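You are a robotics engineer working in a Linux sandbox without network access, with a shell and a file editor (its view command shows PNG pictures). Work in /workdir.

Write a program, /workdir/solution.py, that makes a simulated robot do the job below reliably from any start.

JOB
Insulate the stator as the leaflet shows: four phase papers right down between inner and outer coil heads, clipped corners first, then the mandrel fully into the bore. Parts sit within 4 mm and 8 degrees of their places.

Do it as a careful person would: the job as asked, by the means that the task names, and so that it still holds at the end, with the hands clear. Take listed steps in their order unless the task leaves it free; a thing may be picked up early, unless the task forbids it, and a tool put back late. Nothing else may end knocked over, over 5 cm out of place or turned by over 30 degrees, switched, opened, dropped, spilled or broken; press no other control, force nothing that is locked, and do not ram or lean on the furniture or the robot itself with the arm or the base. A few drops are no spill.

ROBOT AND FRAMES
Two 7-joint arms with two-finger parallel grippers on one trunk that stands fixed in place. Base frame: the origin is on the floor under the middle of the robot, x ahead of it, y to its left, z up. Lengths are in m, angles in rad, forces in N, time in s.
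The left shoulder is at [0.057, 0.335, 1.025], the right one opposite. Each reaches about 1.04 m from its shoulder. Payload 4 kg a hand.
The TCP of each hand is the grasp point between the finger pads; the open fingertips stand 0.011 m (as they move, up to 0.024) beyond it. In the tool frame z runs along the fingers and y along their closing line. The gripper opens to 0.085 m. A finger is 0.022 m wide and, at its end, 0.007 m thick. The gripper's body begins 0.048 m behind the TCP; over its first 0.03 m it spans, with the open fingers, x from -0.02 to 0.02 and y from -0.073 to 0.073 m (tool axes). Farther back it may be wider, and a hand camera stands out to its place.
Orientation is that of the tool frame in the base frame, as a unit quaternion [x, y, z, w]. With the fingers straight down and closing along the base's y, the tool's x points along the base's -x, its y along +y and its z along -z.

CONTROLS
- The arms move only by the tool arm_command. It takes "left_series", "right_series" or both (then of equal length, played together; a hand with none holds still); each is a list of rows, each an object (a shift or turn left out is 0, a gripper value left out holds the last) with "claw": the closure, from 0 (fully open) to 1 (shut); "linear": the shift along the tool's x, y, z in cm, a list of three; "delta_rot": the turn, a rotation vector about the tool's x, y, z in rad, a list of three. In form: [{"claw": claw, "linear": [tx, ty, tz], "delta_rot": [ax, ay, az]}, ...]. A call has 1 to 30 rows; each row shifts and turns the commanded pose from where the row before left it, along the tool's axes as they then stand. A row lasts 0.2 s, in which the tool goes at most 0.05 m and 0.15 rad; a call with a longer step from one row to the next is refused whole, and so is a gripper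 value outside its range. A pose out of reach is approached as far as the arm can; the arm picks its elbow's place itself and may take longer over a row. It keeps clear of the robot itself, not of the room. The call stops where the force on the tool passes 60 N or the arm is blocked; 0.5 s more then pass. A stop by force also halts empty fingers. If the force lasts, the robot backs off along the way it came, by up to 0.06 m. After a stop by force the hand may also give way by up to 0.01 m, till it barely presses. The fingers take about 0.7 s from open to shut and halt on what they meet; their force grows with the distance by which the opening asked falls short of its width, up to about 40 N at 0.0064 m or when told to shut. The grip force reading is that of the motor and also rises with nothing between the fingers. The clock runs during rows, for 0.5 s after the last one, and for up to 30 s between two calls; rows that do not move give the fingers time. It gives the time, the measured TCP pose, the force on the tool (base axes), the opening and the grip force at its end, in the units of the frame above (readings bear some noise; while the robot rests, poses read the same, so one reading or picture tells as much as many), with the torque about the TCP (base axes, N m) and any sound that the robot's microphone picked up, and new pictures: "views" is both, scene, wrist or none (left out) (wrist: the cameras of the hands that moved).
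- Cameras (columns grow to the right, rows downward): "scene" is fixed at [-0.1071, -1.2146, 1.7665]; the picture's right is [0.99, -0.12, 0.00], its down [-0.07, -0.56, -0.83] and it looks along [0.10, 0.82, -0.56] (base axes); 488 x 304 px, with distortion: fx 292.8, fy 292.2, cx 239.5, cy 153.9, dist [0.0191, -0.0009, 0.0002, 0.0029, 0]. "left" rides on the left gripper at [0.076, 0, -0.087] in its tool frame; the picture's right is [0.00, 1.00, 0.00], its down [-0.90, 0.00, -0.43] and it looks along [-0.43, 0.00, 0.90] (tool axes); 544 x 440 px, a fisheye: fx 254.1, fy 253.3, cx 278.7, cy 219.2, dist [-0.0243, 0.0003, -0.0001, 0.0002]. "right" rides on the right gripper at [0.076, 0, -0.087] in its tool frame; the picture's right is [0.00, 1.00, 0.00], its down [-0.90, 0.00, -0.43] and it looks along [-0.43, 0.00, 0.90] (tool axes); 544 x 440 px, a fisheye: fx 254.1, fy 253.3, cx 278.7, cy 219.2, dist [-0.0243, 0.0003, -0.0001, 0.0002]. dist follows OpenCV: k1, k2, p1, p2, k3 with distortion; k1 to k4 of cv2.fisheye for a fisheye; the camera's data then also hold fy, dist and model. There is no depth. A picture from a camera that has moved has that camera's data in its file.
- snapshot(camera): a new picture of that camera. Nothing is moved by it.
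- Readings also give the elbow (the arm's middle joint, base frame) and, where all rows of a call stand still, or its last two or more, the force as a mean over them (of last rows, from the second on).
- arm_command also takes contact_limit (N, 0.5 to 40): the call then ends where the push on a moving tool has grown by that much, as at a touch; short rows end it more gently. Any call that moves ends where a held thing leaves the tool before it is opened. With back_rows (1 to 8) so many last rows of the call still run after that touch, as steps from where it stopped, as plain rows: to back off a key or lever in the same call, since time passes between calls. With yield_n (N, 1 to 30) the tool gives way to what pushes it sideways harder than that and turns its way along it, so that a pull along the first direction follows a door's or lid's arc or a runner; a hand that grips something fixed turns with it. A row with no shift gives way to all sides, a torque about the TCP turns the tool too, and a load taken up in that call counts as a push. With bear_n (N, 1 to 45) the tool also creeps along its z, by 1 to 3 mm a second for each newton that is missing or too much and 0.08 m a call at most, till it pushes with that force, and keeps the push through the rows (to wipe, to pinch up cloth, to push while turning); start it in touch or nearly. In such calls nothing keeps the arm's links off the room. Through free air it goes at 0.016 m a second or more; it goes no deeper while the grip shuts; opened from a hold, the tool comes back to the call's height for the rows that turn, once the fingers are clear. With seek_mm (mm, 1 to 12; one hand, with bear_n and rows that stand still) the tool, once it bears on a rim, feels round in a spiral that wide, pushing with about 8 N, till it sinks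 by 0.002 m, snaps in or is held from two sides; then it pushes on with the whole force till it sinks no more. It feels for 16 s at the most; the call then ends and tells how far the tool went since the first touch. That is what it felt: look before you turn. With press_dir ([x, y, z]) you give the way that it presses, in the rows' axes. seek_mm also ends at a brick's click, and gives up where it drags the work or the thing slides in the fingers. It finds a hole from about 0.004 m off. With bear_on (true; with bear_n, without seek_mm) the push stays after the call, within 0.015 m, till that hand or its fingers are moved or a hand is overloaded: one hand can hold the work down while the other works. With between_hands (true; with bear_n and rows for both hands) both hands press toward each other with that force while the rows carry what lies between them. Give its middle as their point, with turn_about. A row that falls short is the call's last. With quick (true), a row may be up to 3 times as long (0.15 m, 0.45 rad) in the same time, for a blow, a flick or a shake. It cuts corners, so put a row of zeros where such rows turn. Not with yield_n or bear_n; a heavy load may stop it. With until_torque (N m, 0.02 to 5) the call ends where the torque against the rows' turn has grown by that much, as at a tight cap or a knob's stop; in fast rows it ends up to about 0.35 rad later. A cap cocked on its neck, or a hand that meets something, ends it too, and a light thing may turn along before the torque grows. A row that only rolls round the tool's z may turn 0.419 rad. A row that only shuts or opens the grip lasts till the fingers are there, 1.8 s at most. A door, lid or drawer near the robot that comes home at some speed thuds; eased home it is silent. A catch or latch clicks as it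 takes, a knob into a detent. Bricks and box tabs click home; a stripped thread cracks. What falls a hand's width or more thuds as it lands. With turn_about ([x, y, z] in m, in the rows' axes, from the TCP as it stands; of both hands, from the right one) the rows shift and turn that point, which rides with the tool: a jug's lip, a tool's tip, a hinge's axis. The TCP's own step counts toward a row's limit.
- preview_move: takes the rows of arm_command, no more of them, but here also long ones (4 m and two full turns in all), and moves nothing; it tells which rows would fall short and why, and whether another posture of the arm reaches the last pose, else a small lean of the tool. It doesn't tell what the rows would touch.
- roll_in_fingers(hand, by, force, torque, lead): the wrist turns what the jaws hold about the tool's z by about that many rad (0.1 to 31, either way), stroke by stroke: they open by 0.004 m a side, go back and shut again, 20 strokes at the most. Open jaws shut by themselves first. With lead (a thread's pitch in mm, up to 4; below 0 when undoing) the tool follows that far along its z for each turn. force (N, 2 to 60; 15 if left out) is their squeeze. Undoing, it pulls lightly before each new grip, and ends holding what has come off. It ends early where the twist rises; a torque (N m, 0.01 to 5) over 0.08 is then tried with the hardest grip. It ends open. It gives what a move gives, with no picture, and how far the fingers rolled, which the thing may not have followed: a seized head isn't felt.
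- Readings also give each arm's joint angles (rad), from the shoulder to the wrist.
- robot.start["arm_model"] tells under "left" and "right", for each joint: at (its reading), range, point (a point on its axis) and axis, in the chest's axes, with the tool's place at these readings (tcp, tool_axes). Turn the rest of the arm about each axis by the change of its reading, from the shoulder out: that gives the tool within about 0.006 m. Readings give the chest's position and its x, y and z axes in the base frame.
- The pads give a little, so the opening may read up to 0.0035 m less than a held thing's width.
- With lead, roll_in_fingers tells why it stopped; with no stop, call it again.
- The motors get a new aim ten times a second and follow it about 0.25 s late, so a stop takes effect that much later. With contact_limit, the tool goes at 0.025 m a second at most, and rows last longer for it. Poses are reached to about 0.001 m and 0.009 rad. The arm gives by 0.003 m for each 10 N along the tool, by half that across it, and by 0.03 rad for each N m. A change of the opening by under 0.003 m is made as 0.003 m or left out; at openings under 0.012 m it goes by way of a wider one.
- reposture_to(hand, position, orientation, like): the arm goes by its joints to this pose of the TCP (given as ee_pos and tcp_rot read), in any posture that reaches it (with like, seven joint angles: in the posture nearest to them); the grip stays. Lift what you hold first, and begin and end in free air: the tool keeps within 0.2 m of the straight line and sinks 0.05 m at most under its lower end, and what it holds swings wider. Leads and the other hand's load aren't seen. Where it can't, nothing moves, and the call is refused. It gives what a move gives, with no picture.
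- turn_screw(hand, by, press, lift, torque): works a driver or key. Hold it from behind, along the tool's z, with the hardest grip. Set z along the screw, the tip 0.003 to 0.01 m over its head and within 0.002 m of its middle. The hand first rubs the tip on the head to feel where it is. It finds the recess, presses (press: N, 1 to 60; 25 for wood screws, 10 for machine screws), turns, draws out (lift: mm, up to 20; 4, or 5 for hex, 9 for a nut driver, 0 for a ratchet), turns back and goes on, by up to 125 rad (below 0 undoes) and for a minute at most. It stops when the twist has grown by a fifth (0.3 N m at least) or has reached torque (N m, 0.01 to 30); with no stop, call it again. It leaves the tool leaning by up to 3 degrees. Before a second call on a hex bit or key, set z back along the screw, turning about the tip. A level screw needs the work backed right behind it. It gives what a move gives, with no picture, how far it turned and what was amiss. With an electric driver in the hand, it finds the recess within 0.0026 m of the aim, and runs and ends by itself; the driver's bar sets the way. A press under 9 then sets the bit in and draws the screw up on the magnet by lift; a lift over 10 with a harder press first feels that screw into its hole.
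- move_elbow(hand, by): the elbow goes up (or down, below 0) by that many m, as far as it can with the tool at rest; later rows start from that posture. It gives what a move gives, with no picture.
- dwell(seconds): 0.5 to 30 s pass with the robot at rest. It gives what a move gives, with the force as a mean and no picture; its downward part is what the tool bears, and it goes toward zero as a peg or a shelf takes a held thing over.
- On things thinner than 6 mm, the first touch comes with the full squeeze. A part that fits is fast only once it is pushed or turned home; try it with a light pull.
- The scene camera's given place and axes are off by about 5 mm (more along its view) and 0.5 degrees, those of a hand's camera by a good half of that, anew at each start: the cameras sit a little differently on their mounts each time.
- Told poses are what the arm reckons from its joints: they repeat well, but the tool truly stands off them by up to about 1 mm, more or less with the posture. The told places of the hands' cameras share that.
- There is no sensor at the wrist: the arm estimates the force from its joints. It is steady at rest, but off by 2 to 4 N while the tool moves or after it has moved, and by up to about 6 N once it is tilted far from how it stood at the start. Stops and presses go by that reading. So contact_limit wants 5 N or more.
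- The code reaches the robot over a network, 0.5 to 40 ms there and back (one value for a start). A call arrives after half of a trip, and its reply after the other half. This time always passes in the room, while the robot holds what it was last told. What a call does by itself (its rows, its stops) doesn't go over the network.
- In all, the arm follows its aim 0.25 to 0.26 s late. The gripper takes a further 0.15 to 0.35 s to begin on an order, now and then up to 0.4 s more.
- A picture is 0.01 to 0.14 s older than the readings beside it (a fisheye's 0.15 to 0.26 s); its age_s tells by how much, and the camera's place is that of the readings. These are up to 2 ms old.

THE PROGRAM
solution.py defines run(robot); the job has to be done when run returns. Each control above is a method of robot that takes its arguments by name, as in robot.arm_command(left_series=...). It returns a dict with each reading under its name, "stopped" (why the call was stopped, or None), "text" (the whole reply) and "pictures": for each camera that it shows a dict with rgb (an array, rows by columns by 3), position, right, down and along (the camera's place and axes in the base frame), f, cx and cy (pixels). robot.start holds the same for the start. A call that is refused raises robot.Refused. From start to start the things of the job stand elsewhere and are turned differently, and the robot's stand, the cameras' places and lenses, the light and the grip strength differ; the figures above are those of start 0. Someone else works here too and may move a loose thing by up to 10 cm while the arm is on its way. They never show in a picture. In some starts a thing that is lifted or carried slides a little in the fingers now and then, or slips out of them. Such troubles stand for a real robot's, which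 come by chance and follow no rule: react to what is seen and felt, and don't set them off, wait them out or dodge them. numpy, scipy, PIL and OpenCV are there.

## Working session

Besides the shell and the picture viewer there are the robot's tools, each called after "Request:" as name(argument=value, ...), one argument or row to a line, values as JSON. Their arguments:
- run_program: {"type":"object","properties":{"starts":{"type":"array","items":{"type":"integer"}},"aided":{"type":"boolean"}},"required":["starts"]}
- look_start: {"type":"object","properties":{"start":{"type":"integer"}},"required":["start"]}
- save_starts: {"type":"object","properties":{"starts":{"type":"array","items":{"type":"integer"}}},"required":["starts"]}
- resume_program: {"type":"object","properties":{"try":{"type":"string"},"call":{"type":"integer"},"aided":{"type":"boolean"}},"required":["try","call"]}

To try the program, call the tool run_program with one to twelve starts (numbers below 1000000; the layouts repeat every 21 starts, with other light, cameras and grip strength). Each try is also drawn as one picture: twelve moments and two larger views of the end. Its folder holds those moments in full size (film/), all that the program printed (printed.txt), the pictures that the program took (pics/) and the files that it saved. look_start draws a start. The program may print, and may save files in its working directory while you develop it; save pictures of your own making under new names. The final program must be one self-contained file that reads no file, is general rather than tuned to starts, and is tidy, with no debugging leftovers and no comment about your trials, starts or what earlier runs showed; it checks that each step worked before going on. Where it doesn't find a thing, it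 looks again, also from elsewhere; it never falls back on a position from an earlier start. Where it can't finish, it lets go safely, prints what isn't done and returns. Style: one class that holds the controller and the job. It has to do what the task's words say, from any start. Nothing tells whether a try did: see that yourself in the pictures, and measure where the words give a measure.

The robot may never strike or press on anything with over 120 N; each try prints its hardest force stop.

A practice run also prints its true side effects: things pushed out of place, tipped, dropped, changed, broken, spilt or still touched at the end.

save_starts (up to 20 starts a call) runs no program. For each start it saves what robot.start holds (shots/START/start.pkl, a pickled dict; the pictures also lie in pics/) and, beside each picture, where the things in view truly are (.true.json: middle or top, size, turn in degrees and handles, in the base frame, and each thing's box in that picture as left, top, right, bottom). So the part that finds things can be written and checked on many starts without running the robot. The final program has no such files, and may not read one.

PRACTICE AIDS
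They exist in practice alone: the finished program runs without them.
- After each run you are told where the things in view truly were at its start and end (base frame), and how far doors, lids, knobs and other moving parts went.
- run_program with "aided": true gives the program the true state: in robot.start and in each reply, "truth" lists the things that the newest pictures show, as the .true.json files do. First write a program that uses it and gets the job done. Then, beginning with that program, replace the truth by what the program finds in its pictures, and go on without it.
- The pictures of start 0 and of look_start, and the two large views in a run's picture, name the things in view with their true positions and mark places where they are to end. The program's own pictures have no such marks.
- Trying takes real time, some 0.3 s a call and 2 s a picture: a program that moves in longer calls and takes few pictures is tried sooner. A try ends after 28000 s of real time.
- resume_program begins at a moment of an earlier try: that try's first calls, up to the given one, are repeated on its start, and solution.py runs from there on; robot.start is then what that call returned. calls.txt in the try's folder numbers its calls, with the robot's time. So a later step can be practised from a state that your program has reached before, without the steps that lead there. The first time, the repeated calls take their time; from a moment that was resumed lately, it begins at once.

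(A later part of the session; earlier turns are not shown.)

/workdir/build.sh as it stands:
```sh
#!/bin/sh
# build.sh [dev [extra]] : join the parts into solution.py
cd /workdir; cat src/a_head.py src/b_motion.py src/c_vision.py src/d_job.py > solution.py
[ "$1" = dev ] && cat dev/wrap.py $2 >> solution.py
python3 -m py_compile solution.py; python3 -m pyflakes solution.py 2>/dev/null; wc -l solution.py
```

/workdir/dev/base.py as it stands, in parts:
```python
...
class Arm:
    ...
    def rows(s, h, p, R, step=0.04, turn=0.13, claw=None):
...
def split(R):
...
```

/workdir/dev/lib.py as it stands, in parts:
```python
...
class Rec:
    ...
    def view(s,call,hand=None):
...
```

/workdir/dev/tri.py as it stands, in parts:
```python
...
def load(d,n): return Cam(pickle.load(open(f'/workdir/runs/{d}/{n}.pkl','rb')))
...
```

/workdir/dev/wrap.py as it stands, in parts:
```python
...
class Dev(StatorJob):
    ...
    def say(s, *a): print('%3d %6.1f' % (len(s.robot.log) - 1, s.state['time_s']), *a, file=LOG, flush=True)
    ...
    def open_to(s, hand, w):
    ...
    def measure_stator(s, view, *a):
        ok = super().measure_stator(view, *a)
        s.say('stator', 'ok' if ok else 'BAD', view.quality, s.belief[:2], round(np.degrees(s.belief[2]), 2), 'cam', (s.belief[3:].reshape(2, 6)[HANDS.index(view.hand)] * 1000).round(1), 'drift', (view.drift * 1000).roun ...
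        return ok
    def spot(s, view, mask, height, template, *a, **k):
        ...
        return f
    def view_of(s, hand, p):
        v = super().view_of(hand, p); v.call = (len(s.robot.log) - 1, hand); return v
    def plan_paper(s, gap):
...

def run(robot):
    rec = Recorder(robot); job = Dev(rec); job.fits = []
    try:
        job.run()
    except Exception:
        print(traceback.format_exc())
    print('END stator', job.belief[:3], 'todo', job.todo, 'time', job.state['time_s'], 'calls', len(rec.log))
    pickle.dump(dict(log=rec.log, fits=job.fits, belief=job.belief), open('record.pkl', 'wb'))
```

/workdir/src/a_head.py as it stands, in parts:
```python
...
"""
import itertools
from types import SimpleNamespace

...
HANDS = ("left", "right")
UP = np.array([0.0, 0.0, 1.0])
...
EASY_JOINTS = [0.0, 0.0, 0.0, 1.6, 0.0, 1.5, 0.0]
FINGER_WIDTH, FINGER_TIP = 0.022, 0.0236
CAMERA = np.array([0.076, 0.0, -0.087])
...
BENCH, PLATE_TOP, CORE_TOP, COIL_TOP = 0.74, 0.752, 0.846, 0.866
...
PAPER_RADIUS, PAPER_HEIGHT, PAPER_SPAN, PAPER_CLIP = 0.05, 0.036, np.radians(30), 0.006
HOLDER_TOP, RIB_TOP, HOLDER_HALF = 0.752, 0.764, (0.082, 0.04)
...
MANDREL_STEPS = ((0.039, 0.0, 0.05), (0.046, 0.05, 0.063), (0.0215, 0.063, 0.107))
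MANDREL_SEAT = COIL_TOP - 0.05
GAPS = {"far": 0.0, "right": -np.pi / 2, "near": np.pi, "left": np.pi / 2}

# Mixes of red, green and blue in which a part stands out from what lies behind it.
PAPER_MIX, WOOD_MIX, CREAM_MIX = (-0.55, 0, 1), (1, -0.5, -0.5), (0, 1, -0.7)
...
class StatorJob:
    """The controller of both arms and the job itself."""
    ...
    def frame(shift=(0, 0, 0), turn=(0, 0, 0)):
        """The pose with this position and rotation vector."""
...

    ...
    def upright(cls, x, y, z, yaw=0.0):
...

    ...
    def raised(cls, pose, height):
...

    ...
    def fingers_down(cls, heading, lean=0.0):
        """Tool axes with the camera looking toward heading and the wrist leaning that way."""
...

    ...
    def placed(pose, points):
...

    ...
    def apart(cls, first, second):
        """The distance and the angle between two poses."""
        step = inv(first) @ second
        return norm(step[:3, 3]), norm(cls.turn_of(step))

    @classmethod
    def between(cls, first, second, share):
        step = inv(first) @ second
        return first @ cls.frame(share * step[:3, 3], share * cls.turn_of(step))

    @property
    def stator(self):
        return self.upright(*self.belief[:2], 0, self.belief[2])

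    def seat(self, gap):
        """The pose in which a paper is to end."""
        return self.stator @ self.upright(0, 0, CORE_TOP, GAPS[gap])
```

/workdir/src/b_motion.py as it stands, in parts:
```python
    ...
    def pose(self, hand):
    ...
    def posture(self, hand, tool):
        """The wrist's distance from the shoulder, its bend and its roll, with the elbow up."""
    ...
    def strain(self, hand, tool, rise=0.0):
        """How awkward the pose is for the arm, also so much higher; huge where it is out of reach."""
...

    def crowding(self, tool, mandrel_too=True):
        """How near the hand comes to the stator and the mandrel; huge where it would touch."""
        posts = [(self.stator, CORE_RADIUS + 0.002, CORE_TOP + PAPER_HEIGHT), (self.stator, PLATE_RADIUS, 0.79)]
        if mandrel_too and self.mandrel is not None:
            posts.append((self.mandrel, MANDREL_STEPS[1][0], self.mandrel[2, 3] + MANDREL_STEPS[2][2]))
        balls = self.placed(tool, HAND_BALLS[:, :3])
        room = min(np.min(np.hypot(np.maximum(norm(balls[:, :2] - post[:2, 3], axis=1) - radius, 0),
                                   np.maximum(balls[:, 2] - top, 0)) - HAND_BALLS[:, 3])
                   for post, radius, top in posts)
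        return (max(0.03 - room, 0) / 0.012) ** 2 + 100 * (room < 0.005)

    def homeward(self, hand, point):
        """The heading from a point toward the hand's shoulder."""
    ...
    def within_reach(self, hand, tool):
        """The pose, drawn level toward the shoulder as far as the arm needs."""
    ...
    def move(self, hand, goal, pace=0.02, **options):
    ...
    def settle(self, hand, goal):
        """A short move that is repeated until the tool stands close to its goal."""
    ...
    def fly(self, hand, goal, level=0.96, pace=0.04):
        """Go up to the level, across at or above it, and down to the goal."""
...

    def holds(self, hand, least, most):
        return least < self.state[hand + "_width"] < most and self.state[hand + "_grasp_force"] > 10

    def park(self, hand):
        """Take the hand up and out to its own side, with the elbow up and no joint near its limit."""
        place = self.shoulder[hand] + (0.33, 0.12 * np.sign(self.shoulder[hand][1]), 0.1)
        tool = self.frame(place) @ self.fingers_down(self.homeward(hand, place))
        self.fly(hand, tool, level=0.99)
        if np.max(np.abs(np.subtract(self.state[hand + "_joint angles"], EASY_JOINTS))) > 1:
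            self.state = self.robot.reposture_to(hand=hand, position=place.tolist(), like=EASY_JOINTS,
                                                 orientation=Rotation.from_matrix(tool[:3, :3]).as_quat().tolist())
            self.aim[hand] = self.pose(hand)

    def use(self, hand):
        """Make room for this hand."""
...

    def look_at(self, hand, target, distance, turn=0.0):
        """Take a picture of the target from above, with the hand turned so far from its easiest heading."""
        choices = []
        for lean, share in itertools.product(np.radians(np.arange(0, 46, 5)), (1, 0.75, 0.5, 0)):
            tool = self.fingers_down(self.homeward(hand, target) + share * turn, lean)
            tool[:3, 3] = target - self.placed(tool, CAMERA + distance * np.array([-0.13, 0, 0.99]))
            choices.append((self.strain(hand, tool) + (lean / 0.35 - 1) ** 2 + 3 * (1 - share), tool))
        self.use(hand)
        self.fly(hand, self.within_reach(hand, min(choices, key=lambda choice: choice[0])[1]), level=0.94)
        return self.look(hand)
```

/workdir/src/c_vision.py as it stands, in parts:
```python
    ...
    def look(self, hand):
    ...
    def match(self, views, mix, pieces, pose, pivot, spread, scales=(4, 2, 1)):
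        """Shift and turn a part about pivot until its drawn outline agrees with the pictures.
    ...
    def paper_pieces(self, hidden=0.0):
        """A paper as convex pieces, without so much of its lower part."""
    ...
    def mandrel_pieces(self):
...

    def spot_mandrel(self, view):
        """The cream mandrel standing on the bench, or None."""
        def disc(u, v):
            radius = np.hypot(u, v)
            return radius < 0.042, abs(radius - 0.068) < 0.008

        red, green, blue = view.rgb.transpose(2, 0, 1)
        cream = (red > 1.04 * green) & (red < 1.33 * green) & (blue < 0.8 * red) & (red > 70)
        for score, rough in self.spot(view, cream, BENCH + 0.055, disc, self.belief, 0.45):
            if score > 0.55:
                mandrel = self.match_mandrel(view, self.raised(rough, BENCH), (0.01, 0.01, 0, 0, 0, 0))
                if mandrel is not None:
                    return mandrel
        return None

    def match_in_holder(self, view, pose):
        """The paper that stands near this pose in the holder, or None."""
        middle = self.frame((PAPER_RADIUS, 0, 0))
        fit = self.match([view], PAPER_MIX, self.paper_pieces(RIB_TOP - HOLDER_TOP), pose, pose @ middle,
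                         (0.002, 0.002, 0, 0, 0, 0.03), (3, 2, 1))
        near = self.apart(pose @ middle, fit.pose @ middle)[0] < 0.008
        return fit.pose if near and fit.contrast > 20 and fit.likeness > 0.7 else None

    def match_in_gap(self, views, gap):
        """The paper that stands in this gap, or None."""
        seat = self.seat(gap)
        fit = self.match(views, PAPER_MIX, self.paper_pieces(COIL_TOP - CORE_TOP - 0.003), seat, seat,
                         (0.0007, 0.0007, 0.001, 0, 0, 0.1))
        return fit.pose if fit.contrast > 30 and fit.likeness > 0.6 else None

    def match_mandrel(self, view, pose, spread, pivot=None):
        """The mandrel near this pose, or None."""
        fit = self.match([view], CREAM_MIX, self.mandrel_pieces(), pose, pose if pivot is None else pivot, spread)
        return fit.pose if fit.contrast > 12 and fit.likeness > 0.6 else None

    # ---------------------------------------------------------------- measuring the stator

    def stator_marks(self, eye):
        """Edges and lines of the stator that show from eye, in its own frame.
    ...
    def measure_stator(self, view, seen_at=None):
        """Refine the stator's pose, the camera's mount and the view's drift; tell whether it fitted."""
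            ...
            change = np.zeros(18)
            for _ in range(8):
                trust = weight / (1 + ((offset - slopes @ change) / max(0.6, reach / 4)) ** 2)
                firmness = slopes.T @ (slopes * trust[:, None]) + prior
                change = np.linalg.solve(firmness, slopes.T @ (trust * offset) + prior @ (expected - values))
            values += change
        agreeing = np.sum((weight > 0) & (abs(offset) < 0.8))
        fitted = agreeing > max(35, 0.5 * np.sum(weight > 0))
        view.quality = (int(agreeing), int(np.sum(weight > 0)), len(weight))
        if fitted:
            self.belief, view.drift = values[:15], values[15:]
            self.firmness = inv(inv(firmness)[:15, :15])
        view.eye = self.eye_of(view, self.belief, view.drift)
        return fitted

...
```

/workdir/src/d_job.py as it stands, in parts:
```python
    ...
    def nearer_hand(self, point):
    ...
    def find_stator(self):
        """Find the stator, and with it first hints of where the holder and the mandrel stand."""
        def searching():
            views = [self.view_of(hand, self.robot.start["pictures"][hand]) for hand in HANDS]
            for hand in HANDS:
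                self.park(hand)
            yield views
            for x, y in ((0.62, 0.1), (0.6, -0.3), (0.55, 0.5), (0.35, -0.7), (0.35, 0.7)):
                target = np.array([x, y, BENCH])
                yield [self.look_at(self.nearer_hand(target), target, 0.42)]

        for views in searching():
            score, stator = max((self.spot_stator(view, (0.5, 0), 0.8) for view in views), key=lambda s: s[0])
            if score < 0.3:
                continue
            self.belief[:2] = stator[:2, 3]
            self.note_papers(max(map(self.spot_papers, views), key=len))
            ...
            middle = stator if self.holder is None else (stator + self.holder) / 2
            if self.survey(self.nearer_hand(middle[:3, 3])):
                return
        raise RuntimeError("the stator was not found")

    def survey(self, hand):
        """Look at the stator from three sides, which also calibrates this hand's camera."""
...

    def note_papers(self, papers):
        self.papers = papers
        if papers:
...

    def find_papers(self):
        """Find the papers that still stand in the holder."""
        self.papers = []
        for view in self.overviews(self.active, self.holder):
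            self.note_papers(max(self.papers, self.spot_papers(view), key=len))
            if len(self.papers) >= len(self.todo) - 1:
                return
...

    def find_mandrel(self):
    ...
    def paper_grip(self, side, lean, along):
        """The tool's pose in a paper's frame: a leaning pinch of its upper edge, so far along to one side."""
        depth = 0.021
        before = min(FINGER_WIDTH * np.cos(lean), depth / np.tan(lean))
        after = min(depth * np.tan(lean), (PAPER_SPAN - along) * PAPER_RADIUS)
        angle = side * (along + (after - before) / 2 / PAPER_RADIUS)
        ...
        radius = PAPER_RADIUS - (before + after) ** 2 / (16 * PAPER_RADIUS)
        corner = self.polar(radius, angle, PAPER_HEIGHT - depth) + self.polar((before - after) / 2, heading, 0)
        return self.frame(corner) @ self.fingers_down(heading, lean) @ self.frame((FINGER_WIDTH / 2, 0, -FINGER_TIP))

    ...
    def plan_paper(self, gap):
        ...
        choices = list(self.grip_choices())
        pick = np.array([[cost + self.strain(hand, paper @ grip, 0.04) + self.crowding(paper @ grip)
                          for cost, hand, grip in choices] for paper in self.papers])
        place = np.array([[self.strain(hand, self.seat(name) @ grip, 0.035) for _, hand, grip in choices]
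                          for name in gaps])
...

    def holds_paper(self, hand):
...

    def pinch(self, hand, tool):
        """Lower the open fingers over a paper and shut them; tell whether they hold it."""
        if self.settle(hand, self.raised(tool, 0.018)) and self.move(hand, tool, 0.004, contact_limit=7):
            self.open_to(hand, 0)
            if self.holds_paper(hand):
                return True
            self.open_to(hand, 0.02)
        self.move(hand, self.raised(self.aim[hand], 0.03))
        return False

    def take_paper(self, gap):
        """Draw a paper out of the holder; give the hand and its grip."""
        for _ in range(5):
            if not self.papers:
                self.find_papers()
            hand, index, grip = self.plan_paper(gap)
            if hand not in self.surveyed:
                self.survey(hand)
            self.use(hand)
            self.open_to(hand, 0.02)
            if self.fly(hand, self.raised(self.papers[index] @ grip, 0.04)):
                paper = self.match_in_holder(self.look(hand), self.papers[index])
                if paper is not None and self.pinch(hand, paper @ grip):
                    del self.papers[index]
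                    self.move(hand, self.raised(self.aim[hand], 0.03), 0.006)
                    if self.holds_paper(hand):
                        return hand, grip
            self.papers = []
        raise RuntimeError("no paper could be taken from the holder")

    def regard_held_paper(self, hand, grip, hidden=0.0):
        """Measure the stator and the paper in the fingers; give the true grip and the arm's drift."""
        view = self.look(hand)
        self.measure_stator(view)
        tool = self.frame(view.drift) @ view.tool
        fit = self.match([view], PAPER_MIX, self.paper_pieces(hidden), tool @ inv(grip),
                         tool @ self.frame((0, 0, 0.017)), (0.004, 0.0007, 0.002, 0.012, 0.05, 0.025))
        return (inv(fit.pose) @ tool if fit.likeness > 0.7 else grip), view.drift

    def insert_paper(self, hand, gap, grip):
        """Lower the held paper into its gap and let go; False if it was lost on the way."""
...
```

View /workdir/pics/a.png

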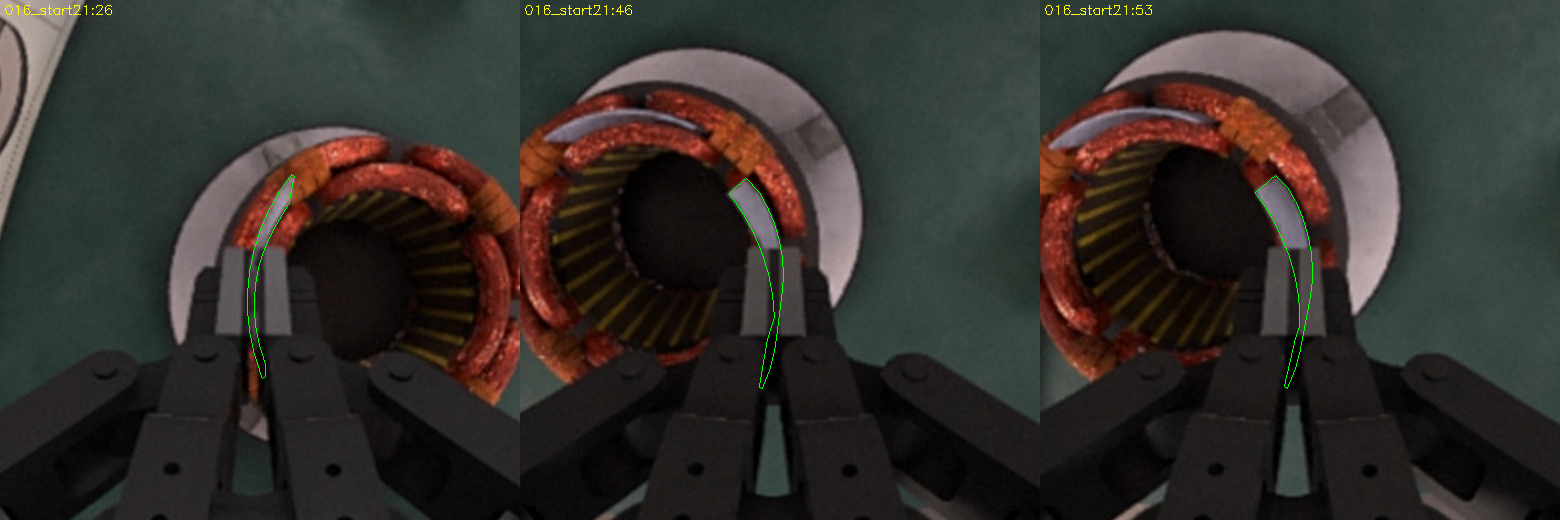

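```bash
cd /workdir && cat > dev/slid.py <<'E'
"""slid.py prefixes : true in-hand displacement between the pinch and the next pictures"""
import sys,glob,pickle,numpy as np
from scipy.spatial.transform import Rotation as R
np.set_printoptions(suppress=True,linewidth=200,precision=1,legacy='1.25')
lim=float(sys.argv[1]); n=0
for d in sorted(sum((glob.glob(f'/workdir/runs/{a}*') for a in sys.argv[2:]),[])):
    try: log=pickle.load(open(d+'/record.pkl','rb'))['log']
    except OSError: continue
    truth=[]; held=None
    for i,(name,kw,st) in enumerate(log):
        if name=='snapshot':
            truth=st.get('truth',[])
            if held:
                h,kind,loc,w0,t0=held; s=log[i-1][2]; M=R.from_quat(s[h+'_tcp_rot']).as_matrix(); p=np.array(s[h+'_ee_pos'])
                c=[np.array(t['centre'])-(p+M@loc) for t in truth if kind in t['name']]
                e=min(c,key=np.linalg.norm)*1000 if c else np.full(3,999.); n+=1
                if np.linalg.norm(e)>lim or abs(w0-s[h+'_width'])>0.0005: print(d.split('/')[-1],i,kind,'world',e,'tool',M.T@e,'w',w0,s[h+'_width'],'dt %.1f'%(s['time_s']-t0))
                held=None
        elif name=='arm_command':
            h='left' if 'left_series' in kw else 'right'; rows=kw[h+'_series']
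            if rows[0].get('claw')==1.0 and st[h+'_width']>0.0004:
                kind='mandrel' if st[h+'_width']>0.03 else 'curved'; M=R.from_quat(st[h+'_tcp_rot']).as_matrix(); p=np.array(st[h+'_ee_pos'])
                c=[np.array(t['centre'])-p for t in truth if kind in t['name']]
                if c: held=(h,kind,M.T@min(c,key=lambda v:np.linalg.norm(v[:2])),st[h+'_width'],st['time_s'])
print(n,'carries')
E
python3 dev/slid.py 3.0 011 012 013 014 015 016
```

```text
012_start7 63 curved world [  84.4   64.5 -151.7] tool [ 48.3  -1.9 178.7] w 0.0021 0.0 dt 7.0
013_start9 89 curved world [139.4 -83.  -57.6] tool [ 41.9 148.5  76.4] w 0.002 0.0 dt 7.5
013_start9 140 mandrel world [-0.1  0.9 -2.4] tool [-0.4 -0.8  2.4] w 0.042 0.0415 dt 6.0
015_start10 85 curved world [0.1 1.7 0.2] tool [ 0.3 -1.7 -0.1] w 0.0029 0.0023 dt 8.9
015_start8 85 curved world [0.9 0.5 0.1] tool [ 0.9 -0.5  0.2] w 0.003 0.0022 dt 8.3
016_start11 27 curved world [-3.3  0.3  0.5] tool [-0.3  3.2 -1. ] w 0.0032 0.0032 dt 6.4
016_start21 46 curved world [  1.3  -0.4 -18.7] tool [-5.2  0.4 18. ] w 0.0029 0.0007 dt 7.6
145 carries
```

```bash
cd /workdir && python3 - <<'E'
import json
t=json.load(open('start0/pics/000_scene.json'))
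print([f for f in __import__('os').listdir('shots/0/pics')])
for th in json.load(open('shots/0/pics/000_left.true.json')) if __import__('os').path.exists('shots/0/pics/000_left.true.json') else []: print(th)
E
ls shots/0; cat > dev/t10.py <<'E'
import sys; sys.path.insert(0,'/workdir/dev')
from lib import *
# z / tangential accuracy of papers and mandrel from the last survey
for d in sorted(glob.glob('/workdir/runs/016*'))[:8]:
    r=Rec(d); j=r.job; L=open(d+'/log.txt').read().splitlines()
    calls=[int(l.split()[0]) for l in L if 'spot ring' in l][-3:]
    if not any('PLAN mandrel' in l for l in L): continue
    j.firmness=np.diag(np.r_[0.001,0.001,0.01,np.tile([0.001]*3+[0.002]*3,2)]**-2.)
    views=[r.view(c) for c in calls]
    for v in views: j.measure_stator(v)
    out=[]
    for gap in GAPS:
        seat=j.seat(gap); mid=j.frame((0.0467,0,0.018))
        for start in (0,0.008):
            f=j.match(views,PAPER_MIX,j.paper_pieces(COIL_TOP-CORE_TOP-0.003-start),j.raised(seat,start),seat@mid,(0.001,0.003,0.006,0.08,0.02,0.06))
            c=(f.pose@mid)[:3,3]; T=min((np.array(t['centre']) for t in views[1].truth if 'curved' in t['name']),key=lambda p:norm(p-c))
            out.append('%s l%.2f c%d est%s true%s a%.1f'%(gap[0],f.likeness,f.contrast,((inv(seat@mid)@np.r_[c,1])[:3]*1000).round(1),((inv(seat@mid)@np.r_[T,1])[:3]*1000).round(1),np.degrees(j.apart(seat,f.pose)[1])))
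    print(d[-8:],*out,sep='\n   ')
E
python3 dev/t10.py | head -45
```

```text
['000_scene.png', '000_left.json', '000_left.png', '000_scene.json', '000_scene.true.json', '000_right.true.json', '000_right.png', '000_left.true.json', '000_right.json']
time_s
things
pics
start.pkl
_start18
   f l0.82 c54 est[-0.1 -0.9 -0.9] true[ 1.2 -0.8  0. ] a4.8
   f l0.82 c55 est[ 0.9 -0.8  2. ] true[ 1.2 -0.8  0. ] a1.8
   r l0.65 c40 est[3.6 1.  4.4] true[2.2 1.  0. ] a1.9
   r l0.72 c46 est[2.8 1.1 3.2] true[2.2 1.  0. ] a4.2
   n l0.83 c72 est[-0.6 -0.7 -1.2] true[-0.6 -0.1  0. ] a3.4
   n l0.86 c77 est[-0.1 -1.1  0.2] true[-0.6 -0.1  0. ] a4.2
   l l0.90 c76 est[-0.5 -0.1 -1. ] true[ 0.4 -0.8  0. ] a4.4
   l l0.88 c72 est[ 0.6 -0.2  1.1] true[ 0.4 -0.8  0. ] a2.7
_start19
   f l0.89 c78 est[-0.5 -0.  -0. ] true[ 0.5 -0.1  0. ] a4.7
   f l0.88 c77 est[0.7 0.  2.4] true[ 0.5 -0.1  0. ] a2.3
   r l0.79 c81 est[-0.1  0.5 -0.2] true[0.5 0.2 0. ] a0.5
   r l0.85 c85 est[0.1 0.6 2.3] true[0.5 0.2 0. ] a1.1
   n l0.77 c75 est[-0.  -0.6  1. ] true[1.1 0.2 0. ] a4.2
   n l0.82 c80 est[ 0.4 -0.6  3. ] true[1.1 0.2 0. ] a3.2
   l l0.91 c89 est[-0.8 -0.5 -1.1] true[ 0.1 -0.1  0. ] a4.6
   l l0.88 c88 est[ 0.4 -0.5  1.6] true[ 0.1 -0.1  0. ] a2.6
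_start27
   f l0.91 c69 est[-0.9 -0.9 -0.3] true[ 0.5 -1.2  0. ] a5.4
   f l0.89 c68 est[ 0.2 -1.   2.4] true[ 0.5 -1.2  0. ] a4.8
   r l0.73 c53 est[1.  1.1 1.6] true[1.6 1.3 0. ] a2.2
   r l0.82 c59 est[0.9 1.3 2.7] true[1.6 1.3 0. ] a2.4
   n l0.84 c65 est[-0.7 -1.6 -1.9] true[ 0.1 -1.6  0. ] a5.2
   n l0.85 c67 est[-0.3 -1.5  0.1] true[ 0.1 -1.6  0. ] a4.7
   l l0.90 c64 est[-1.   0.7 -1.3] true[-0.   0.9  0. ] a5.7
   l l0.85 c64 est[0.1 0.5 1. ] true[-0.   0.9  0. ] a2.5
_start28
   f l0.93 c101 est[-1.1 -0.2 -0.8] true[ 0.9 -0.6  0. ] a2.7
   f l0.91 c98 est[-0.  -0.2  1.6] true[ 0.9 -0.6  0. ] a4.1
   r l0.94 c104 est[-0.7  0.4 -1.1] true[0.9 1.5 0. ] a3.5
   r l0.89 c104 est[-0.   0.6  0.8] true[0.9 1.5 0. ] a2.4
   n l0.86 c70 est[-0.3  0.1 -1.6] true[-1.3  0.5  0. ] a4.5
   n l0.86 c72 est[ 0.2 -0.2 -0.9] true[-1.3  0.5  0. ] a3.1
   l l0.79 c53 est[-0.1  0.6 -1.1] true[-0.3 -0.6  0. ] a4.5
   l l0.79 c55 est[0.8 0.5 0.6] true[-0.3 -0.6  0. ] a1.1
```

```bash
cd /workdir && cp -r src dev/src_v1 && python3 - <<'E'
import re
def sub(path, old, new):
    s=open(path).read(); assert s.count(old)==1,(path,old,s.count(old)); open(path,'w').write(s.replace(old,new))
A,B,C,D=('src/%s.py'%n for n in ('a_head','b_motion','c_vision','d_job'))
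sub(A,'''        self.papers = []
        self.todo''','''        self.papers = []
        self.taken_at = None
        self.todo''')
sub(A,'''MANDREL_SEAT = COIL_TOP - 0.05
''','''MANDREL_SEAT = COIL_TOP - 0.05
GRIP_DEPTH = 0.021
''')
sub(B,'''            posts.append((self.mandrel, MANDREL_STEPS[1][0], self.mandrel[2, 3] + MANDREL_STEPS[2][2]))
''','''            middle = self.mandrel @ self.frame(0.05 * UP)
            posts.append((middle, MANDREL_STEPS[1][0], middle[2, 3] + 0.057))
''')
sub(B,'''            self.state = self.robot.reposture_to(hand=hand, position=place.tolist(), like=EASY_JOINTS,
                                                 orientation=Rotation.from_matrix(tool[:3, :3]).as_quat().tolist())
            self.aim[hand] = self.pose(hand)
''','''            with contextlib.suppress(self.robot.Refused):
                self.state = self.robot.reposture_to(hand=hand, position=place.tolist(), like=EASY_JOINTS,
                                                     orientation=Rotation.from_matrix(tool[:3, :3]).as_quat().tolist())
            self.aim[hand] = self.pose(hand)
''')
sub(A,'import itertools\n','import contextlib\nimport itertools\n')
s=open(B).read(); i=s.index('    def look_at(')
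s=s[:i]+'''    def look_at(self, hand, target, distance, turn=0.0, slant=0.35):
        """Take a picture of the target, with the hand turned so far from its easiest heading and so slanted."""
        choices = []
        for lean, share, back in itertools.product(np.radians(np.arange(0, 51, 5)), (1, 0.75, 0.5, 0), (0, 0.05, 0.1)):
            tool = self.fingers_down(self.homeward(hand, target) + share * turn, lean)
            tool[:3, 3] = target - self.placed(tool, CAMERA + (distance + back) * np.array([-0.13, 0, 0.99]))
            cost = ((lean - slant) / 0.3) ** 2 + 3 * (1 - share) + 40 * back + self.strain(hand, tool)
            choices.append((cost + self.crowding(self.within_reach(hand, tool), 0.03), tool))
        self.use(hand)
        self.fly(hand, self.within_reach(hand, min(choices, key=lambda choice: choice[0])[1]), level=0.94)
        return self.look(hand)

'''
open(B,'w').write(s)
sub(B,'''    def crowding(self, tool, mandrel_too=True):
        """How near the hand comes to the stator and the mandrel; huge where it would touch."""''','''    def crowding(self, tool, margin=0.0, mandrel_too=True):
        """How near the hand comes to the stator and the mandrel; huge where it would be within the margin."""''')
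sub(B,'''                   for post, radius, top in posts)
''','''                   for post, radius, top in posts) - margin
''')
sub(C,'''        view.quality = (int(agreeing), int(np.sum(weight > 0)), len(weight))
''','')
s=open(C).read(); i=s.index('    def spot_mandrel('); k=s.index('    # ---------------------------------------------------------------- measuring the stator')
s=s[:i]+'''    def spot_mandrel(self, view):
        """The cream mandrel standing or lying on the bench, or None."""
        def disc(u, v):
            radius = np.hypot(u, v)
            return radius < 0.042, abs(radius - 0.068) < 0.008

        red, green, blue = view.rgb.transpose(2, 0, 1)
        cream = (red > 1.04 * green) & (red < 1.33 * green) & (blue < 0.8 * red) & (red > 70)
        for score, rough in self.spot(view, cream, BENCH + 0.055, disc, self.belief, 0.45):
            if score > 0.55:
                mandrel = self.match_mandrel([view], self.raised(rough, BENCH), (0.01, 0.01, 0, 0, 0, 0))
                if mandrel is not None:
                    return mandrel
        return None

    def match_standing(self, view, pose):
        """The paper that stands near this pose, or None."""
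        middle = self.frame((PAPER_RADIUS, 0, 0))
        hidden = min(top for top in (BENCH, RIB_TOP, COIL_TOP + PAPER_HEIGHT) if top > pose[2, 3] - 0.002)
        fit = self.match([view], PAPER_MIX, self.paper_pieces(min(hidden, COIL_TOP) - pose[2, 3]), pose, pose @ middle,
                         (0.002, 0.002, 0, 0, 0, 0.03), (3, 2, 1))
        near = self.apart(pose @ middle, fit.pose @ middle)[0] < 0.008
        return fit.pose if near and fit.contrast > 20 and fit.likeness > 0.7 else None

    def match_in_gap(self, views, gap):
        """The paper that stands in this gap, right down or higher, or None."""
        seat = self.seat(gap)
        fit = max((self.match(views, PAPER_MIX, self.paper_pieces(COIL_TOP - CORE_TOP - 0.001 - lift),
                              self.raised(seat, lift), seat, (0.0007, 0.0007, 0, 0, 0, 0.05), (3, 1))
                   for lift in (0, 0.005, 0.011, 0.018)), key=lambda fit: fit.likeness)
        return fit.pose if fit.contrast > 30 and fit.likeness > 0.6 else None

    def match_mandrel(self, views, pose, spread, pivot=None):
        """The mandrel near this pose, or None."""
        fit = self.match(views, CREAM_MIX, self.mandrel_pieces(), pose, pose if pivot is None else pivot, spread)
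        return fit.pose if fit.contrast > 12 and fit.likeness > 0.6 else None

'''+s[k:]
s=s.replace('self.match_in_holder','self.match_standing')
open(C,'w').write(s)

s=open(D).read(); i=s.index('    def pinch(')
s=s[:i]+'''    def pinch(self, hand, tool):
        """Lower the open fingers over a paper, as deep as they go, and shut them; tell whether they hold it."""
        if self.settle(hand, self.raised(tool, GRIP_DEPTH + 0.003)):
            if not self.move(hand, tool, 0.004, contact_limit=7):
                self.move(hand, self.raised(self.aim[hand], 0.002))
            if self.pose(hand)[2, 3] - tool[2, 3] < GRIP_DEPTH - 0.007:
                self.open_to(hand, 0)
                if self.holds_paper(hand):
                    return True
                self.open_to(hand, 0.02)
        self.lift(hand, 0.04)
        return False

    def take_paper(self, gap):
        """Draw a standing paper up for this gap; give the hand and its grip."""
        for _ in range(6):
            if not self.papers:
                self.find_papers()
            hand, index, grip = self.plan_paper(gap)
            if hand not in self.surveyed:
                self.survey(hand)
            self.use(hand)
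            self.open_to(hand, 0.02)
            if self.fly(hand, self.raised(self.papers[index] @ grip, 0.04)):
                paper = self.match_standing(self.look(hand), self.papers[index])
                if paper is not None and self.pinch(hand, paper @ grip):
                    del self.papers[index]
                    self.taken_at = self.pose(hand)
                    return hand, inv(paper) @ self.taken_at
            self.papers = []
        raise RuntimeError("no paper could be picked up")

    def regard_held_paper(self, hand, grip):
        """Measure the stator and the paper in the fingers; give the true grip and the arm's drift."""
        view = self.look(hand)
        self.measure_stator(view)
        tool = self.frame(view.drift) @ view.tool
        fit = self.match([view], PAPER_MIX, self.paper_pieces(), tool @ inv(grip),
                         tool @ self.frame((0, 0, 0.017)), (0.004, 0.0007, 0.002, 0.012, 0.05, 0.025))
        return (inv(fit.pose) @ tool if fit.likeness > 0.7 else grip), view.drift

    def fingertip_height(self, tool):
        return self.placed(tool, [(side * FINGER_WIDTH / 2, 0, FINGER_TIP) for side in (1, -1)])[:, 2].min()

    def insert_paper(self, hand, gap, grip):
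        """Carry the held paper to its gap, lower it in and let go, unless it is lost on the way."""
        hover = COIL_TOP - CORE_TOP + 0.01
        firm_width = self.state[hand + "_width"]
        self.lift(hand, 0.03, 0.006)
        if self.holds_paper(hand):
            self.fly(hand, self.within_reach(hand, self.raised(self.seat(gap) @ grip, hover + 0.015)), pace=0.03)
        for aside in (0, 0, 0.0015, -0.0015, 0.003, -0.003):
            for _ in range(3):
                if not self.holds_paper(hand):
                    return
                # The pads come closer once only a corner of the curved paper is left between them.
                if self.state[hand + "_width"] < 0.45 * firm_width:
                    grip, firm_width = self.raised(grip, PAPER_HEIGHT - 0.003 - self.fingertip_height(grip)), 0
                grip, drift = self.regard_held_paper(hand, grip)
                goal = self.frame(-drift) @ self.seat(gap) @ self.frame((aside, 0, 0)) @ grip
                off = self.pose(hand)[:2, 3] - goal[:2, 3]
                self.settle(hand, self.raised(goal, hover))
                if norm(off) < 0.0025:
                    break
            short = max(COIL_TOP + 0.002 - self.fingertip_height(goal), 0)
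            self.move(hand, self.raised(goal, short), 0.002, contact_limit=6)
            if self.pose(hand)[2, 3] - goal[2, 3] < 0.014:
                self.let_go(hand, 0.013)
                return
            self.move(hand, self.raised(goal, hover), 0.005)
        raise RuntimeError(f"the paper does not go into the {gap} gap")

    def inspect_gap(self, gap):
        """Look until the gap's paper is seen right down; one that stands too high is the next to be taken."""
        for views in self.inspections():
            paper = self.match_in_gap(views, gap)
            if paper is not None and self.apart(paper, self.seat(gap))[0] < 0.004:
                return True
        self.papers = [] if paper is None else [paper]
        return False

    def insulate(self, gap):
        for _ in range(5):
            hand, grip = self.take_paper(gap)
            self.insert_paper(hand, gap, grip)
            self.lift(hand, 0.01)
            if self.inspect_gap(gap):
                self.todo.remove(gap)
                return
        raise RuntimeError(f"no paper stays in the {gap} gap")

    # ---------------------------------------------------------------- the mandrel

    def plan_mandrel(self):
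        """Choose the hand and the tool poses, in the mandrel's frame, at its place and at the bore."""
        plans = []
        for hand, lean in itertools.product(HANDS, np.radians(np.arange(0, 46, 5))):
            grips = [self.frame(0.091 * UP) @ self.fingers_down(heading, lean)
                     for heading in np.radians(np.arange(0, 360, 10))]
            pick = [self.strain(hand, self.mandrel @ grip, 0.07) + self.crowding(self.mandrel @ grip, 0, False)
                    + 0.1 * abs(self.posture(hand, self.mandrel @ grip)[2]) for grip in grips]
            place = [self.strain(hand, self.bore @ grip, 0.08) + 0.1 * abs(self.posture(hand, self.bore @ grip)[2])
                     for grip in grips]
            plans.append((min(pick) + min(place) + 2 * lean, hand, grips[np.argmin(pick)], grips[np.argmin(place)]))
        cost, *plan = min(plans, key=lambda plan: plan[0])
        if cost >= 100:
            raise RuntimeError("the mandrel is out of reach")
        return plan

    def holds_mandrel(self, hand):
        return self.holds(hand, 0.036, 0.048)

    def take_mandrel(self):
        """Grip the mandrel by its knob; give the hand and the grip with which it goes into the bore."""
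        for _ in range(5):
            self.find_mandrel()
            hand, pick, place = self.plan_mandrel()
            if hand not in self.surveyed:
                self.survey(hand)
            self.use(hand)
            self.open_to(hand, 0.085)
            if self.fly(hand, self.raised(self.mandrel @ pick, 0.055)):
                mandrel = self.match_mandrel([self.look(hand)], self.mandrel, (0.004, 0.004, 0, 0, 0, 0))
                if mandrel is not None and self.apart(mandrel, self.mandrel)[0] < 0.015:
                    self.settle(hand, self.raised(mandrel @ pick, 0.04))
                    if self.move(hand, mandrel @ pick, 0.005, contact_limit=10):
                        self.open_to(hand, 0)
                        if self.holds_mandrel(hand):
                            self.taken_at = self.pose(hand)
                            return hand, place
                        self.open_to(hand, 0.085)
        raise RuntimeError("the mandrel could not be gripped")

    def insert_mandrel(self, hand, grip):
        """Lower the held mandrel into the bore until its collar rests, unless it is lost on the way."""
        hover = CORE_TOP + PAPER_HEIGHT + 0.01 - MANDREL_SEAT
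        self.lift(hand, 0.02, 0.007)
        if self.holds_mandrel(hand):
            self.fly(hand, self.raised(self.bore @ grip, hover), level=0.995, pace=0.025)
        for aside in ((0, 0), (0, 0), (0.002, 0), (-0.002, 0), (0, 0.002), (0, -0.002)):
            if not self.holds_mandrel(hand):
                return
            view = self.look(hand)
            held = self.match_mandrel([view], view.tool @ inv(grip), (0.003, 0.0005, 0.003, 0.005, 0.015, 0), view.tool)
            if held is not None:
                grip = inv(held) @ view.tool
            goal = self.frame((*aside, 0)) @ self.bore @ grip
            self.settle(hand, self.raised(goal, hover - 0.005))
            self.move(hand, self.raised(goal, -0.006), 0.004, contact_limit=14)
            if self.pose(hand)[2, 3] - goal[2, 3] < 0.007:
                self.let_go(hand, 0.06)
                return
            self.move(hand, self.raised(goal, hover), 0.01)
        raise RuntimeError("the mandrel does not go into the bore")

    def inspect_bore(self):
        """Look until the mandrel is seen fully in the bore."""
        for views in self.inspections():
            mandrel = self.match_mandrel(views, self.bore, (0.002, 0.002, 0.01, 0, 0, 0))
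            if mandrel is not None and self.apart(mandrel, self.bore)[0] < 0.004:
                return True
        return False

    def fit_mandrel(self):
        for _ in range(4):
            hand, grip = self.take_mandrel()
            self.insert_mandrel(hand, grip)
            self.lift(hand, 0.02)
            if self.inspect_bore():
                self.todo.remove("mandrel")
                return
        raise RuntimeError("the mandrel does not stay in the bore")

    # ---------------------------------------------------------------- the job

    def put_back(self, hand):
        """Set what the hand still holds down where it was taken."""
        if self.holds(hand, 0.0004, 0.08):
            self.fly(hand, self.raised(self.taken_at, 0.035), level=0.995, pace=0.025)
            self.move(hand, self.taken_at, 0.003, contact_limit=7)
            self.let_go(hand, self.state[hand + "_width"] + 0.02)

    def run(self):
        try:
            self.find_stator()
            for gap in GAPS:
                self.insulate(gap)
            self.fit_mandrel()
        except (RuntimeError, self.robot.Refused) as trouble:
            print(f"Stopped: {trouble}. Not done: {', '.join(self.todo)}.")
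        if self.active:
            self.put_back(self.active)
            self.park(self.active)


def run(robot):
    StatorJob(robot).run()
'''
open(D,'w').write(s)
sub(D,'''        depth = 0.021
        before = min(FINGER_WIDTH * np.cos(lean), depth / np.tan(lean))
        after = min(depth * np.tan(lean),''','''        before = min(FINGER_WIDTH * np.cos(lean), GRIP_DEPTH / np.tan(lean))
        after = min(GRIP_DEPTH * np.tan(lean),''')
sub(D,'PAPER_HEIGHT - depth)','PAPER_HEIGHT - GRIP_DEPTH)')
sub(D,'''    def note_papers(''','''    def inspections(self):
        """Ever more slanting pictures of the stator's top."""
        views = []
        for turn in (0.6, -0.6, 0.0):
            views.append(self.look_at(self.active, np.r_[self.belief[:2], COIL_TOP], 0.21, turn, 0.75))
            self.measure_stator(views[-1])
            yield views

    def note_papers(''')
sub(D,'''            if self.survey(self.nearer_hand(middle[:3, 3])):
                return''','''            if self.survey(self.nearer_hand(middle[:3, 3])):
                self.papers = []
                return''')
sub(D,'''self.strain(hand, paper @ grip, 0.04) + self.crowding(paper @ grip)
''','''self.strain(hand, paper @ grip, 0.04)
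                          + (self.crowding(paper @ grip) if paper[2, 3] < RIB_TOP + 0.01 else 0)
''')
sub(A,'''    def seat(self, gap):''','''    @property
    def bore(self):
        """The pose in which the mandrel is to end."""
        return self.upright(*self.belief[:2], MANDREL_SEAT)

    def seat(self, gap):''')
sub(B,'''    def holds(self''','''    def lift(self, hand, height, pace=0.01):
        self.move(hand, self.within_reach(hand, self.raised(self.aim[hand], height)), pace)

    def let_go(self, hand, width):
        self.open_to(hand, width)
        self.lift(hand, 0.04)

    def holds(self''')
W='dev/wrap.py'
sub(W,"'ok' if ok else 'BAD', view.quality,","'ok' if ok else 'BAD',")
sub(W,"    def view_of(","""    def inspect_gap(s, gap):
        r = super().inspect_gap(gap); s.say('INSPECT' if r else 'NOTE inspect failed', gap); return r
    def inspect_bore(s):
        r = super().inspect_bore(); s.say('INSPECT' if r else 'NOTE inspect failed', 'bore'); return r
    def view_of(""")
sub(W,"    print('END stator', job.belief[:3], 'todo', job.todo,","""    print(verdict(job, rec), 'todo', job.todo,""")
sub(W,"def run(robot):","""def verdict(job, rec):
    T = {}
    for t in rec.truth: T.setdefault(t['name'], []).append(t)
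    P = [t for t in rec.truth if 'curved' in t['name']]; out = []
    for gap in GAPS:
        c = job.placed(job.seat(gap), (0.0467, 0, 0.018))
        out.append(round(1000 * min([norm(c - t['centre']) for t in P] + [0.099]), 1))
    M = [t for t in rec.truth if 'mandrel' in t['name']]
    return 'ERR %s %s' % (out, round(1000 * norm(np.r_[job.belief[:2], 0.8695] - M[0]['centre']), 1) if M else '?')


def run(robot):""")
E
./build.sh dev
```

```text
1046 solution.py
```

Request:
run_program(
  starts=[40,41,42,43],
  aided=true,
)

```text
start 40: the program ran to its end; ended at 194 s after 132 calls; force stops 0; side effects: none; picture: runs/019_start40/film.png
truly, at the start (base frame, m): curved phase paper middle [0.637, 0.209, 0.77], turned -4.0 degrees; curved phase paper middle [0.677, 0.207, 0.77], turned -4.0 degrees; curved phase paper middle [0.717, 0.204, 0.77], turned -4.0 degrees; curved phase paper middle [0.756, 0.201, 0.77], turned -4.0 degrees; short stepped mandrel middle [0.598, -0.183, 0.793], turned -110.0 degrees
truly, at the end (base frame, m): curved phase paper middle [0.638, 0.209, 0.77], turned -4.0 degrees; curved phase paper middle [0.676, 0.204, 0.77], turned -7.0 degrees; curved phase paper middle [0.717, 0.203, 0.77], turned -4.0 degrees; curved phase paper middle [0.715, 0.03, 0.864], turned 0.0 degrees; short stepped mandrel middle [0.598, -0.183, 0.793], turned -110.0 degrees; ball bearing middle [0.56, -0.44, 0.744], turned -90.0 degrees; ball bearing middle [0.56, -0.51, 0.744], turned -90.0 degrees; preload washer middle [0.56, -0.59, 0.759], turned -90.0 degrees; cream terminal board middle [0.61, 0.48, 0.751], turned -10.0 degrees; washer rest middle [0.56, -0.59, 0.749], turned -90.0 degrees
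truly, parts that move: brown spares mailer right inner wall turns from 90 (shut) to 0 (open) degrees: 0 at the start, 0 to 0 on the way, 0 at the end; brown spares mailer right wall top turns from 90 (shut) to 0 (open) degrees: 0 at the start, 0 to 0 on the way, 0 at the end
Stopped: the paper does not go into the far gap. Not done: far, right, near, left, mandrel.
ERR [1.6, 65.1, 91.8, 64.8] 237.1 todo ['far', 'right', 'near', 'left', 'mandrel'] time 194.4 calls 133

start 41: the program ran to its end; ended at 240 s after 150 calls; force stops 0; side effects: none; picture: runs/019_start41/film.png
truly, at the start (base frame, m): curved phase paper middle [0.605, 0.149, 0.77], turned 25.0 degrees; curved phase paper middle [0.641, 0.166, 0.77], turned 25.0 degrees; curved phase paper middle [0.677, 0.183, 0.77], turned 25.0 degrees; curved phase paper middle [0.713, 0.2, 0.77], turned 25.0 degrees; short stepped mandrel middle [0.635, -0.258, 0.793], turned 177.0 degrees; phase paper holder middle [0.658, 0.174, 0.752], turned 25.0 degrees; cream terminal board middle [0.66, 0.43, 0.751], turned -10.0 degrees
truly, at the end (base frame, m): curved phase paper middle [0.604, 0.149, 0.77], turned 25.0 degrees; curved phase paper middle [0.64, 0.166, 0.77], turned 25.0 degrees; curved phase paper middle [0.676, 0.183, 0.77], turned 25.0 degrees; curved phase paper middle [0.767, -0.022, 0.864], turned -1.0 degrees; short stepped mandrel middle [0.635, -0.258, 0.793], turned 177.0 degrees; ball bearing middle [0.61, -0.49, 0.744], turned -90.0 degrees
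truly, parts that move: brown spares mailer right inner wall turns from 90 (shut) to 0 (open) degrees: 0 at the start, 0 to 0 on the way, 0 at the end; brown spares mailer right wall top turns from 90 (shut) to 0 (open) degrees: 0 at the start, 0 to 0 on the way, 0 at the end; brown spares mailer right outer wall turns from 90 (shut) to 0 (open) degrees: -0 at the start, -0 to -0 on the way, -0 at the end; brown spares mailer right back ear turns from 90 (shut) to 0 (open) degrees: 0 at the start, 0 to 0 on the way, 0 at the end; brown spares mailer right front ear turns from 90 (shut) to 0 (open) degrees: -0 at the start, -0 to -0 on the way, -0 at the end; brown spares mailer right lid wing turns from 90 (shut) to 0 (open) degrees: 0 at the start, 0 to 0 on the way, 0 at the end
Stopped: no paper stays in the far gap. Not done: far, right, near, left, mandrel.
ERR [4.1, 64.9, 95.4, 70.0] 265.1 todo ['far', 'right', 'near', 'left', 'mandrel'] time 239.9 calls 151

start 42: the program ran to its end; ended at 335 s after 224 calls; force stops 0; side effects: none; picture: runs/019_start42/film.png
truly, at the start (base frame, m): curved phase paper middle [0.528, 0.207, 0.77], turned -24.0 degrees; curved phase paper middle [0.565, 0.191, 0.77], turned -24.0 degrees; curved phase paper middle [0.601, 0.174, 0.77], turned -24.0 degrees; curved phase paper middle [0.638, 0.158, 0.77], turned -24.0 degrees; short stepped mandrel middle [0.641, -0.29, 0.793], turned 126.0 degrees; phase paper holder middle [0.582, 0.183, 0.752], turned -24.0 degrees; cream terminal board middle [0.61, 0.43, 0.751], turned -10.0 degrees; brown spares mailer right inner wall middle [0.6, 0.548, 0.741], turned to 0.0 degrees (shut 90.0, open 0.0)
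truly, at the end (base frame, m): curved phase paper middle [0.529, 0.207, 0.77], turned -24.0 degrees; curved phase paper middle [0.566, 0.191, 0.77], turned -24.0 degrees; curved phase paper middle [0.601, 0.173, 0.77], turned -26.0 degrees; curved phase paper middle [0.715, -0.02, 0.864], turned 0.0 degrees; short stepped mandrel middle [0.641, -0.29, 0.793], turned 126.0 degrees; ball bearing middle [0.56, -0.49, 0.744], turned -90.0 degrees; ball bearing middle [0.56, -0.56, 0.744], turned -90.0 degrees; brown spares mailer right front ear middle [0.516, 0.62, 0.741], turned to -0.0 degrees (shut 90.0, open 0.0); cream terminal board middle [0.61, 0.43, 0.751], turned -10.0 degrees; preload washer middle [0.56, -0.64, 0.759], turned -90.0 degrees; brown spares mailer right inner wall middle [0.6, 0.548, 0.741], turned to 0.0 degrees (shut 90.0, open 0.0)
truly, parts that move: brown spares mailer right inner wall turns from 90 (shut) to 0 (open) degrees: 0 at the start, 0 to 0 on the way, 0 at the end; brown spares mailer right front ear turns from 90 (shut) to 0 (open) degrees: -0 at the start, -0 to -0 on the way, -0 at the end; brown spares mailer right wall top turns from 90 (shut) to 0 (open) degrees: 0 at the start, 0 to 0 on the way, 0 at the end; brown spares mailer right outer wall turns from 90 (shut) to 0 (open) degrees: -0 at the start, -0 to -0 on the way, -0 at the end; brown spares mailer right back ear turns from 90 (shut) to 0 (open) degrees: 0 at the start, 0 to 0 on the way, 0 at the end
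Stopped: the paper does not go into the far gap. Not done: far, right, near, left, mandrel.
ERR [2.8, 63.8, 90.6, 64.4] 282.6 todo ['far', 'right', 'near', 'left', 'mandrel'] time 334.8 calls 225

start 43: the program ran to its end; ended at 210 s after 138 calls; force stops 0; side effects: none; picture: runs/019_start43/film.png
truly, at the start (base frame, m): curved phase paper middle [0.606, 0.071, 0.77], turned -9.0 degrees; curved phase paper middle [0.646, 0.065, 0.77], turned -9.0 degrees; curved phase paper middle [0.686, 0.059, 0.77], turned -9.0 degrees; curved phase paper middle [0.725, 0.053, 0.77], turned -9.0 degrees; short stepped mandrel middle [0.746, -0.27, 0.793], turned -70.0 degrees; cream terminal board middle [0.61, 0.33, 0.751], turned -10.0 degrees; phase paper holder middle [0.664, 0.062, 0.752], turned -9.0 degrees; brown spares mailer right inner wall middle [0.6, 0.448, 0.741], turned to 0.0 degrees (shut 90.0, open 0.0); brown spares mailer right wall top middle [0.6, 0.48, 0.741], turned to 0.0 degrees (shut 90.0, open 0.0); brown spares mailer right front ear middle [0.516, 0.52, 0.741], turned to -0.0 degrees (shut 90.0, open 0.0); brown spares mailer right outer wall middle [0.6, 0.512, 0.741], turned to -0.0 degrees (shut 90.0, open 0.0)
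truly, at the end (base frame, m): curved phase paper middle [0.604, 0.07, 0.77], turned -8.0 degrees; curved phase paper middle [0.644, 0.064, 0.77], turned -8.0 degrees; curved phase paper middle [0.683, 0.057, 0.77], turned -9.0 degrees; curved phase paper middle [0.719, -0.121, 0.864], turned -1.0 degrees; short stepped mandrel middle [0.746, -0.27, 0.793], turned -70.0 degrees; brown spares mailer right front ear middle [0.516, 0.52, 0.741], turned to -0.0 degrees (shut 90.0, open 0.0); ball bearing middle [0.56, -0.59, 0.744], turned -90.0 degrees; brown spares mailer right inner wall middle [0.6, 0.448, 0.741], turned to 0.0 degrees (shut 90.0, open 0.0); brown spares mailer right wall top middle [0.6, 0.48, 0.741], turned to 0.0 degrees (shut 90.0, open 0.0); brown spares mailer front wall middle [0.515, 0.63, 0.741], turned to 0.0 degrees (shut 90.0, open 0.0); brown spares mailer right outer wall middle [0.6, 0.512, 0.741], turned to -0.0 degrees (shut 90.0, open 0.0)
truly, parts that move: brown spares mailer right inner wall turns from 90 (shut) to 0 (open) degrees: 0 at the start, 0 to 0 on the way, 0 at the end; brown spares mailer right wall top turns from 90 (shut) to 0 (open) degrees: 0 at the start, 0 to 0 on the way, 0 at the end; brown spares mailer right front ear turns from 90 (shut) to 0 (open) degrees: -0 at the start, -0 to -0 on the way, -0 at the end; brown spares mailer right outer wall turns from 90 (shut) to 0 (open) degrees: -0 at the start, -0 to -0 on the way, -0 at the end; brown spares mailer front wall turns from 90 (shut) to 0 (open) degrees: 0 at the start, 0 to 0 on the way, 0 at the end
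Stopped: the paper does not go into the far gap. Not done: far, right, near, left, mandrel.
ERR [2.2, 67.2, 95.5, 68.0] 184.2 todo ['far', 'right', 'near', 'left', 'mandrel'] time 210.2 calls 139
```

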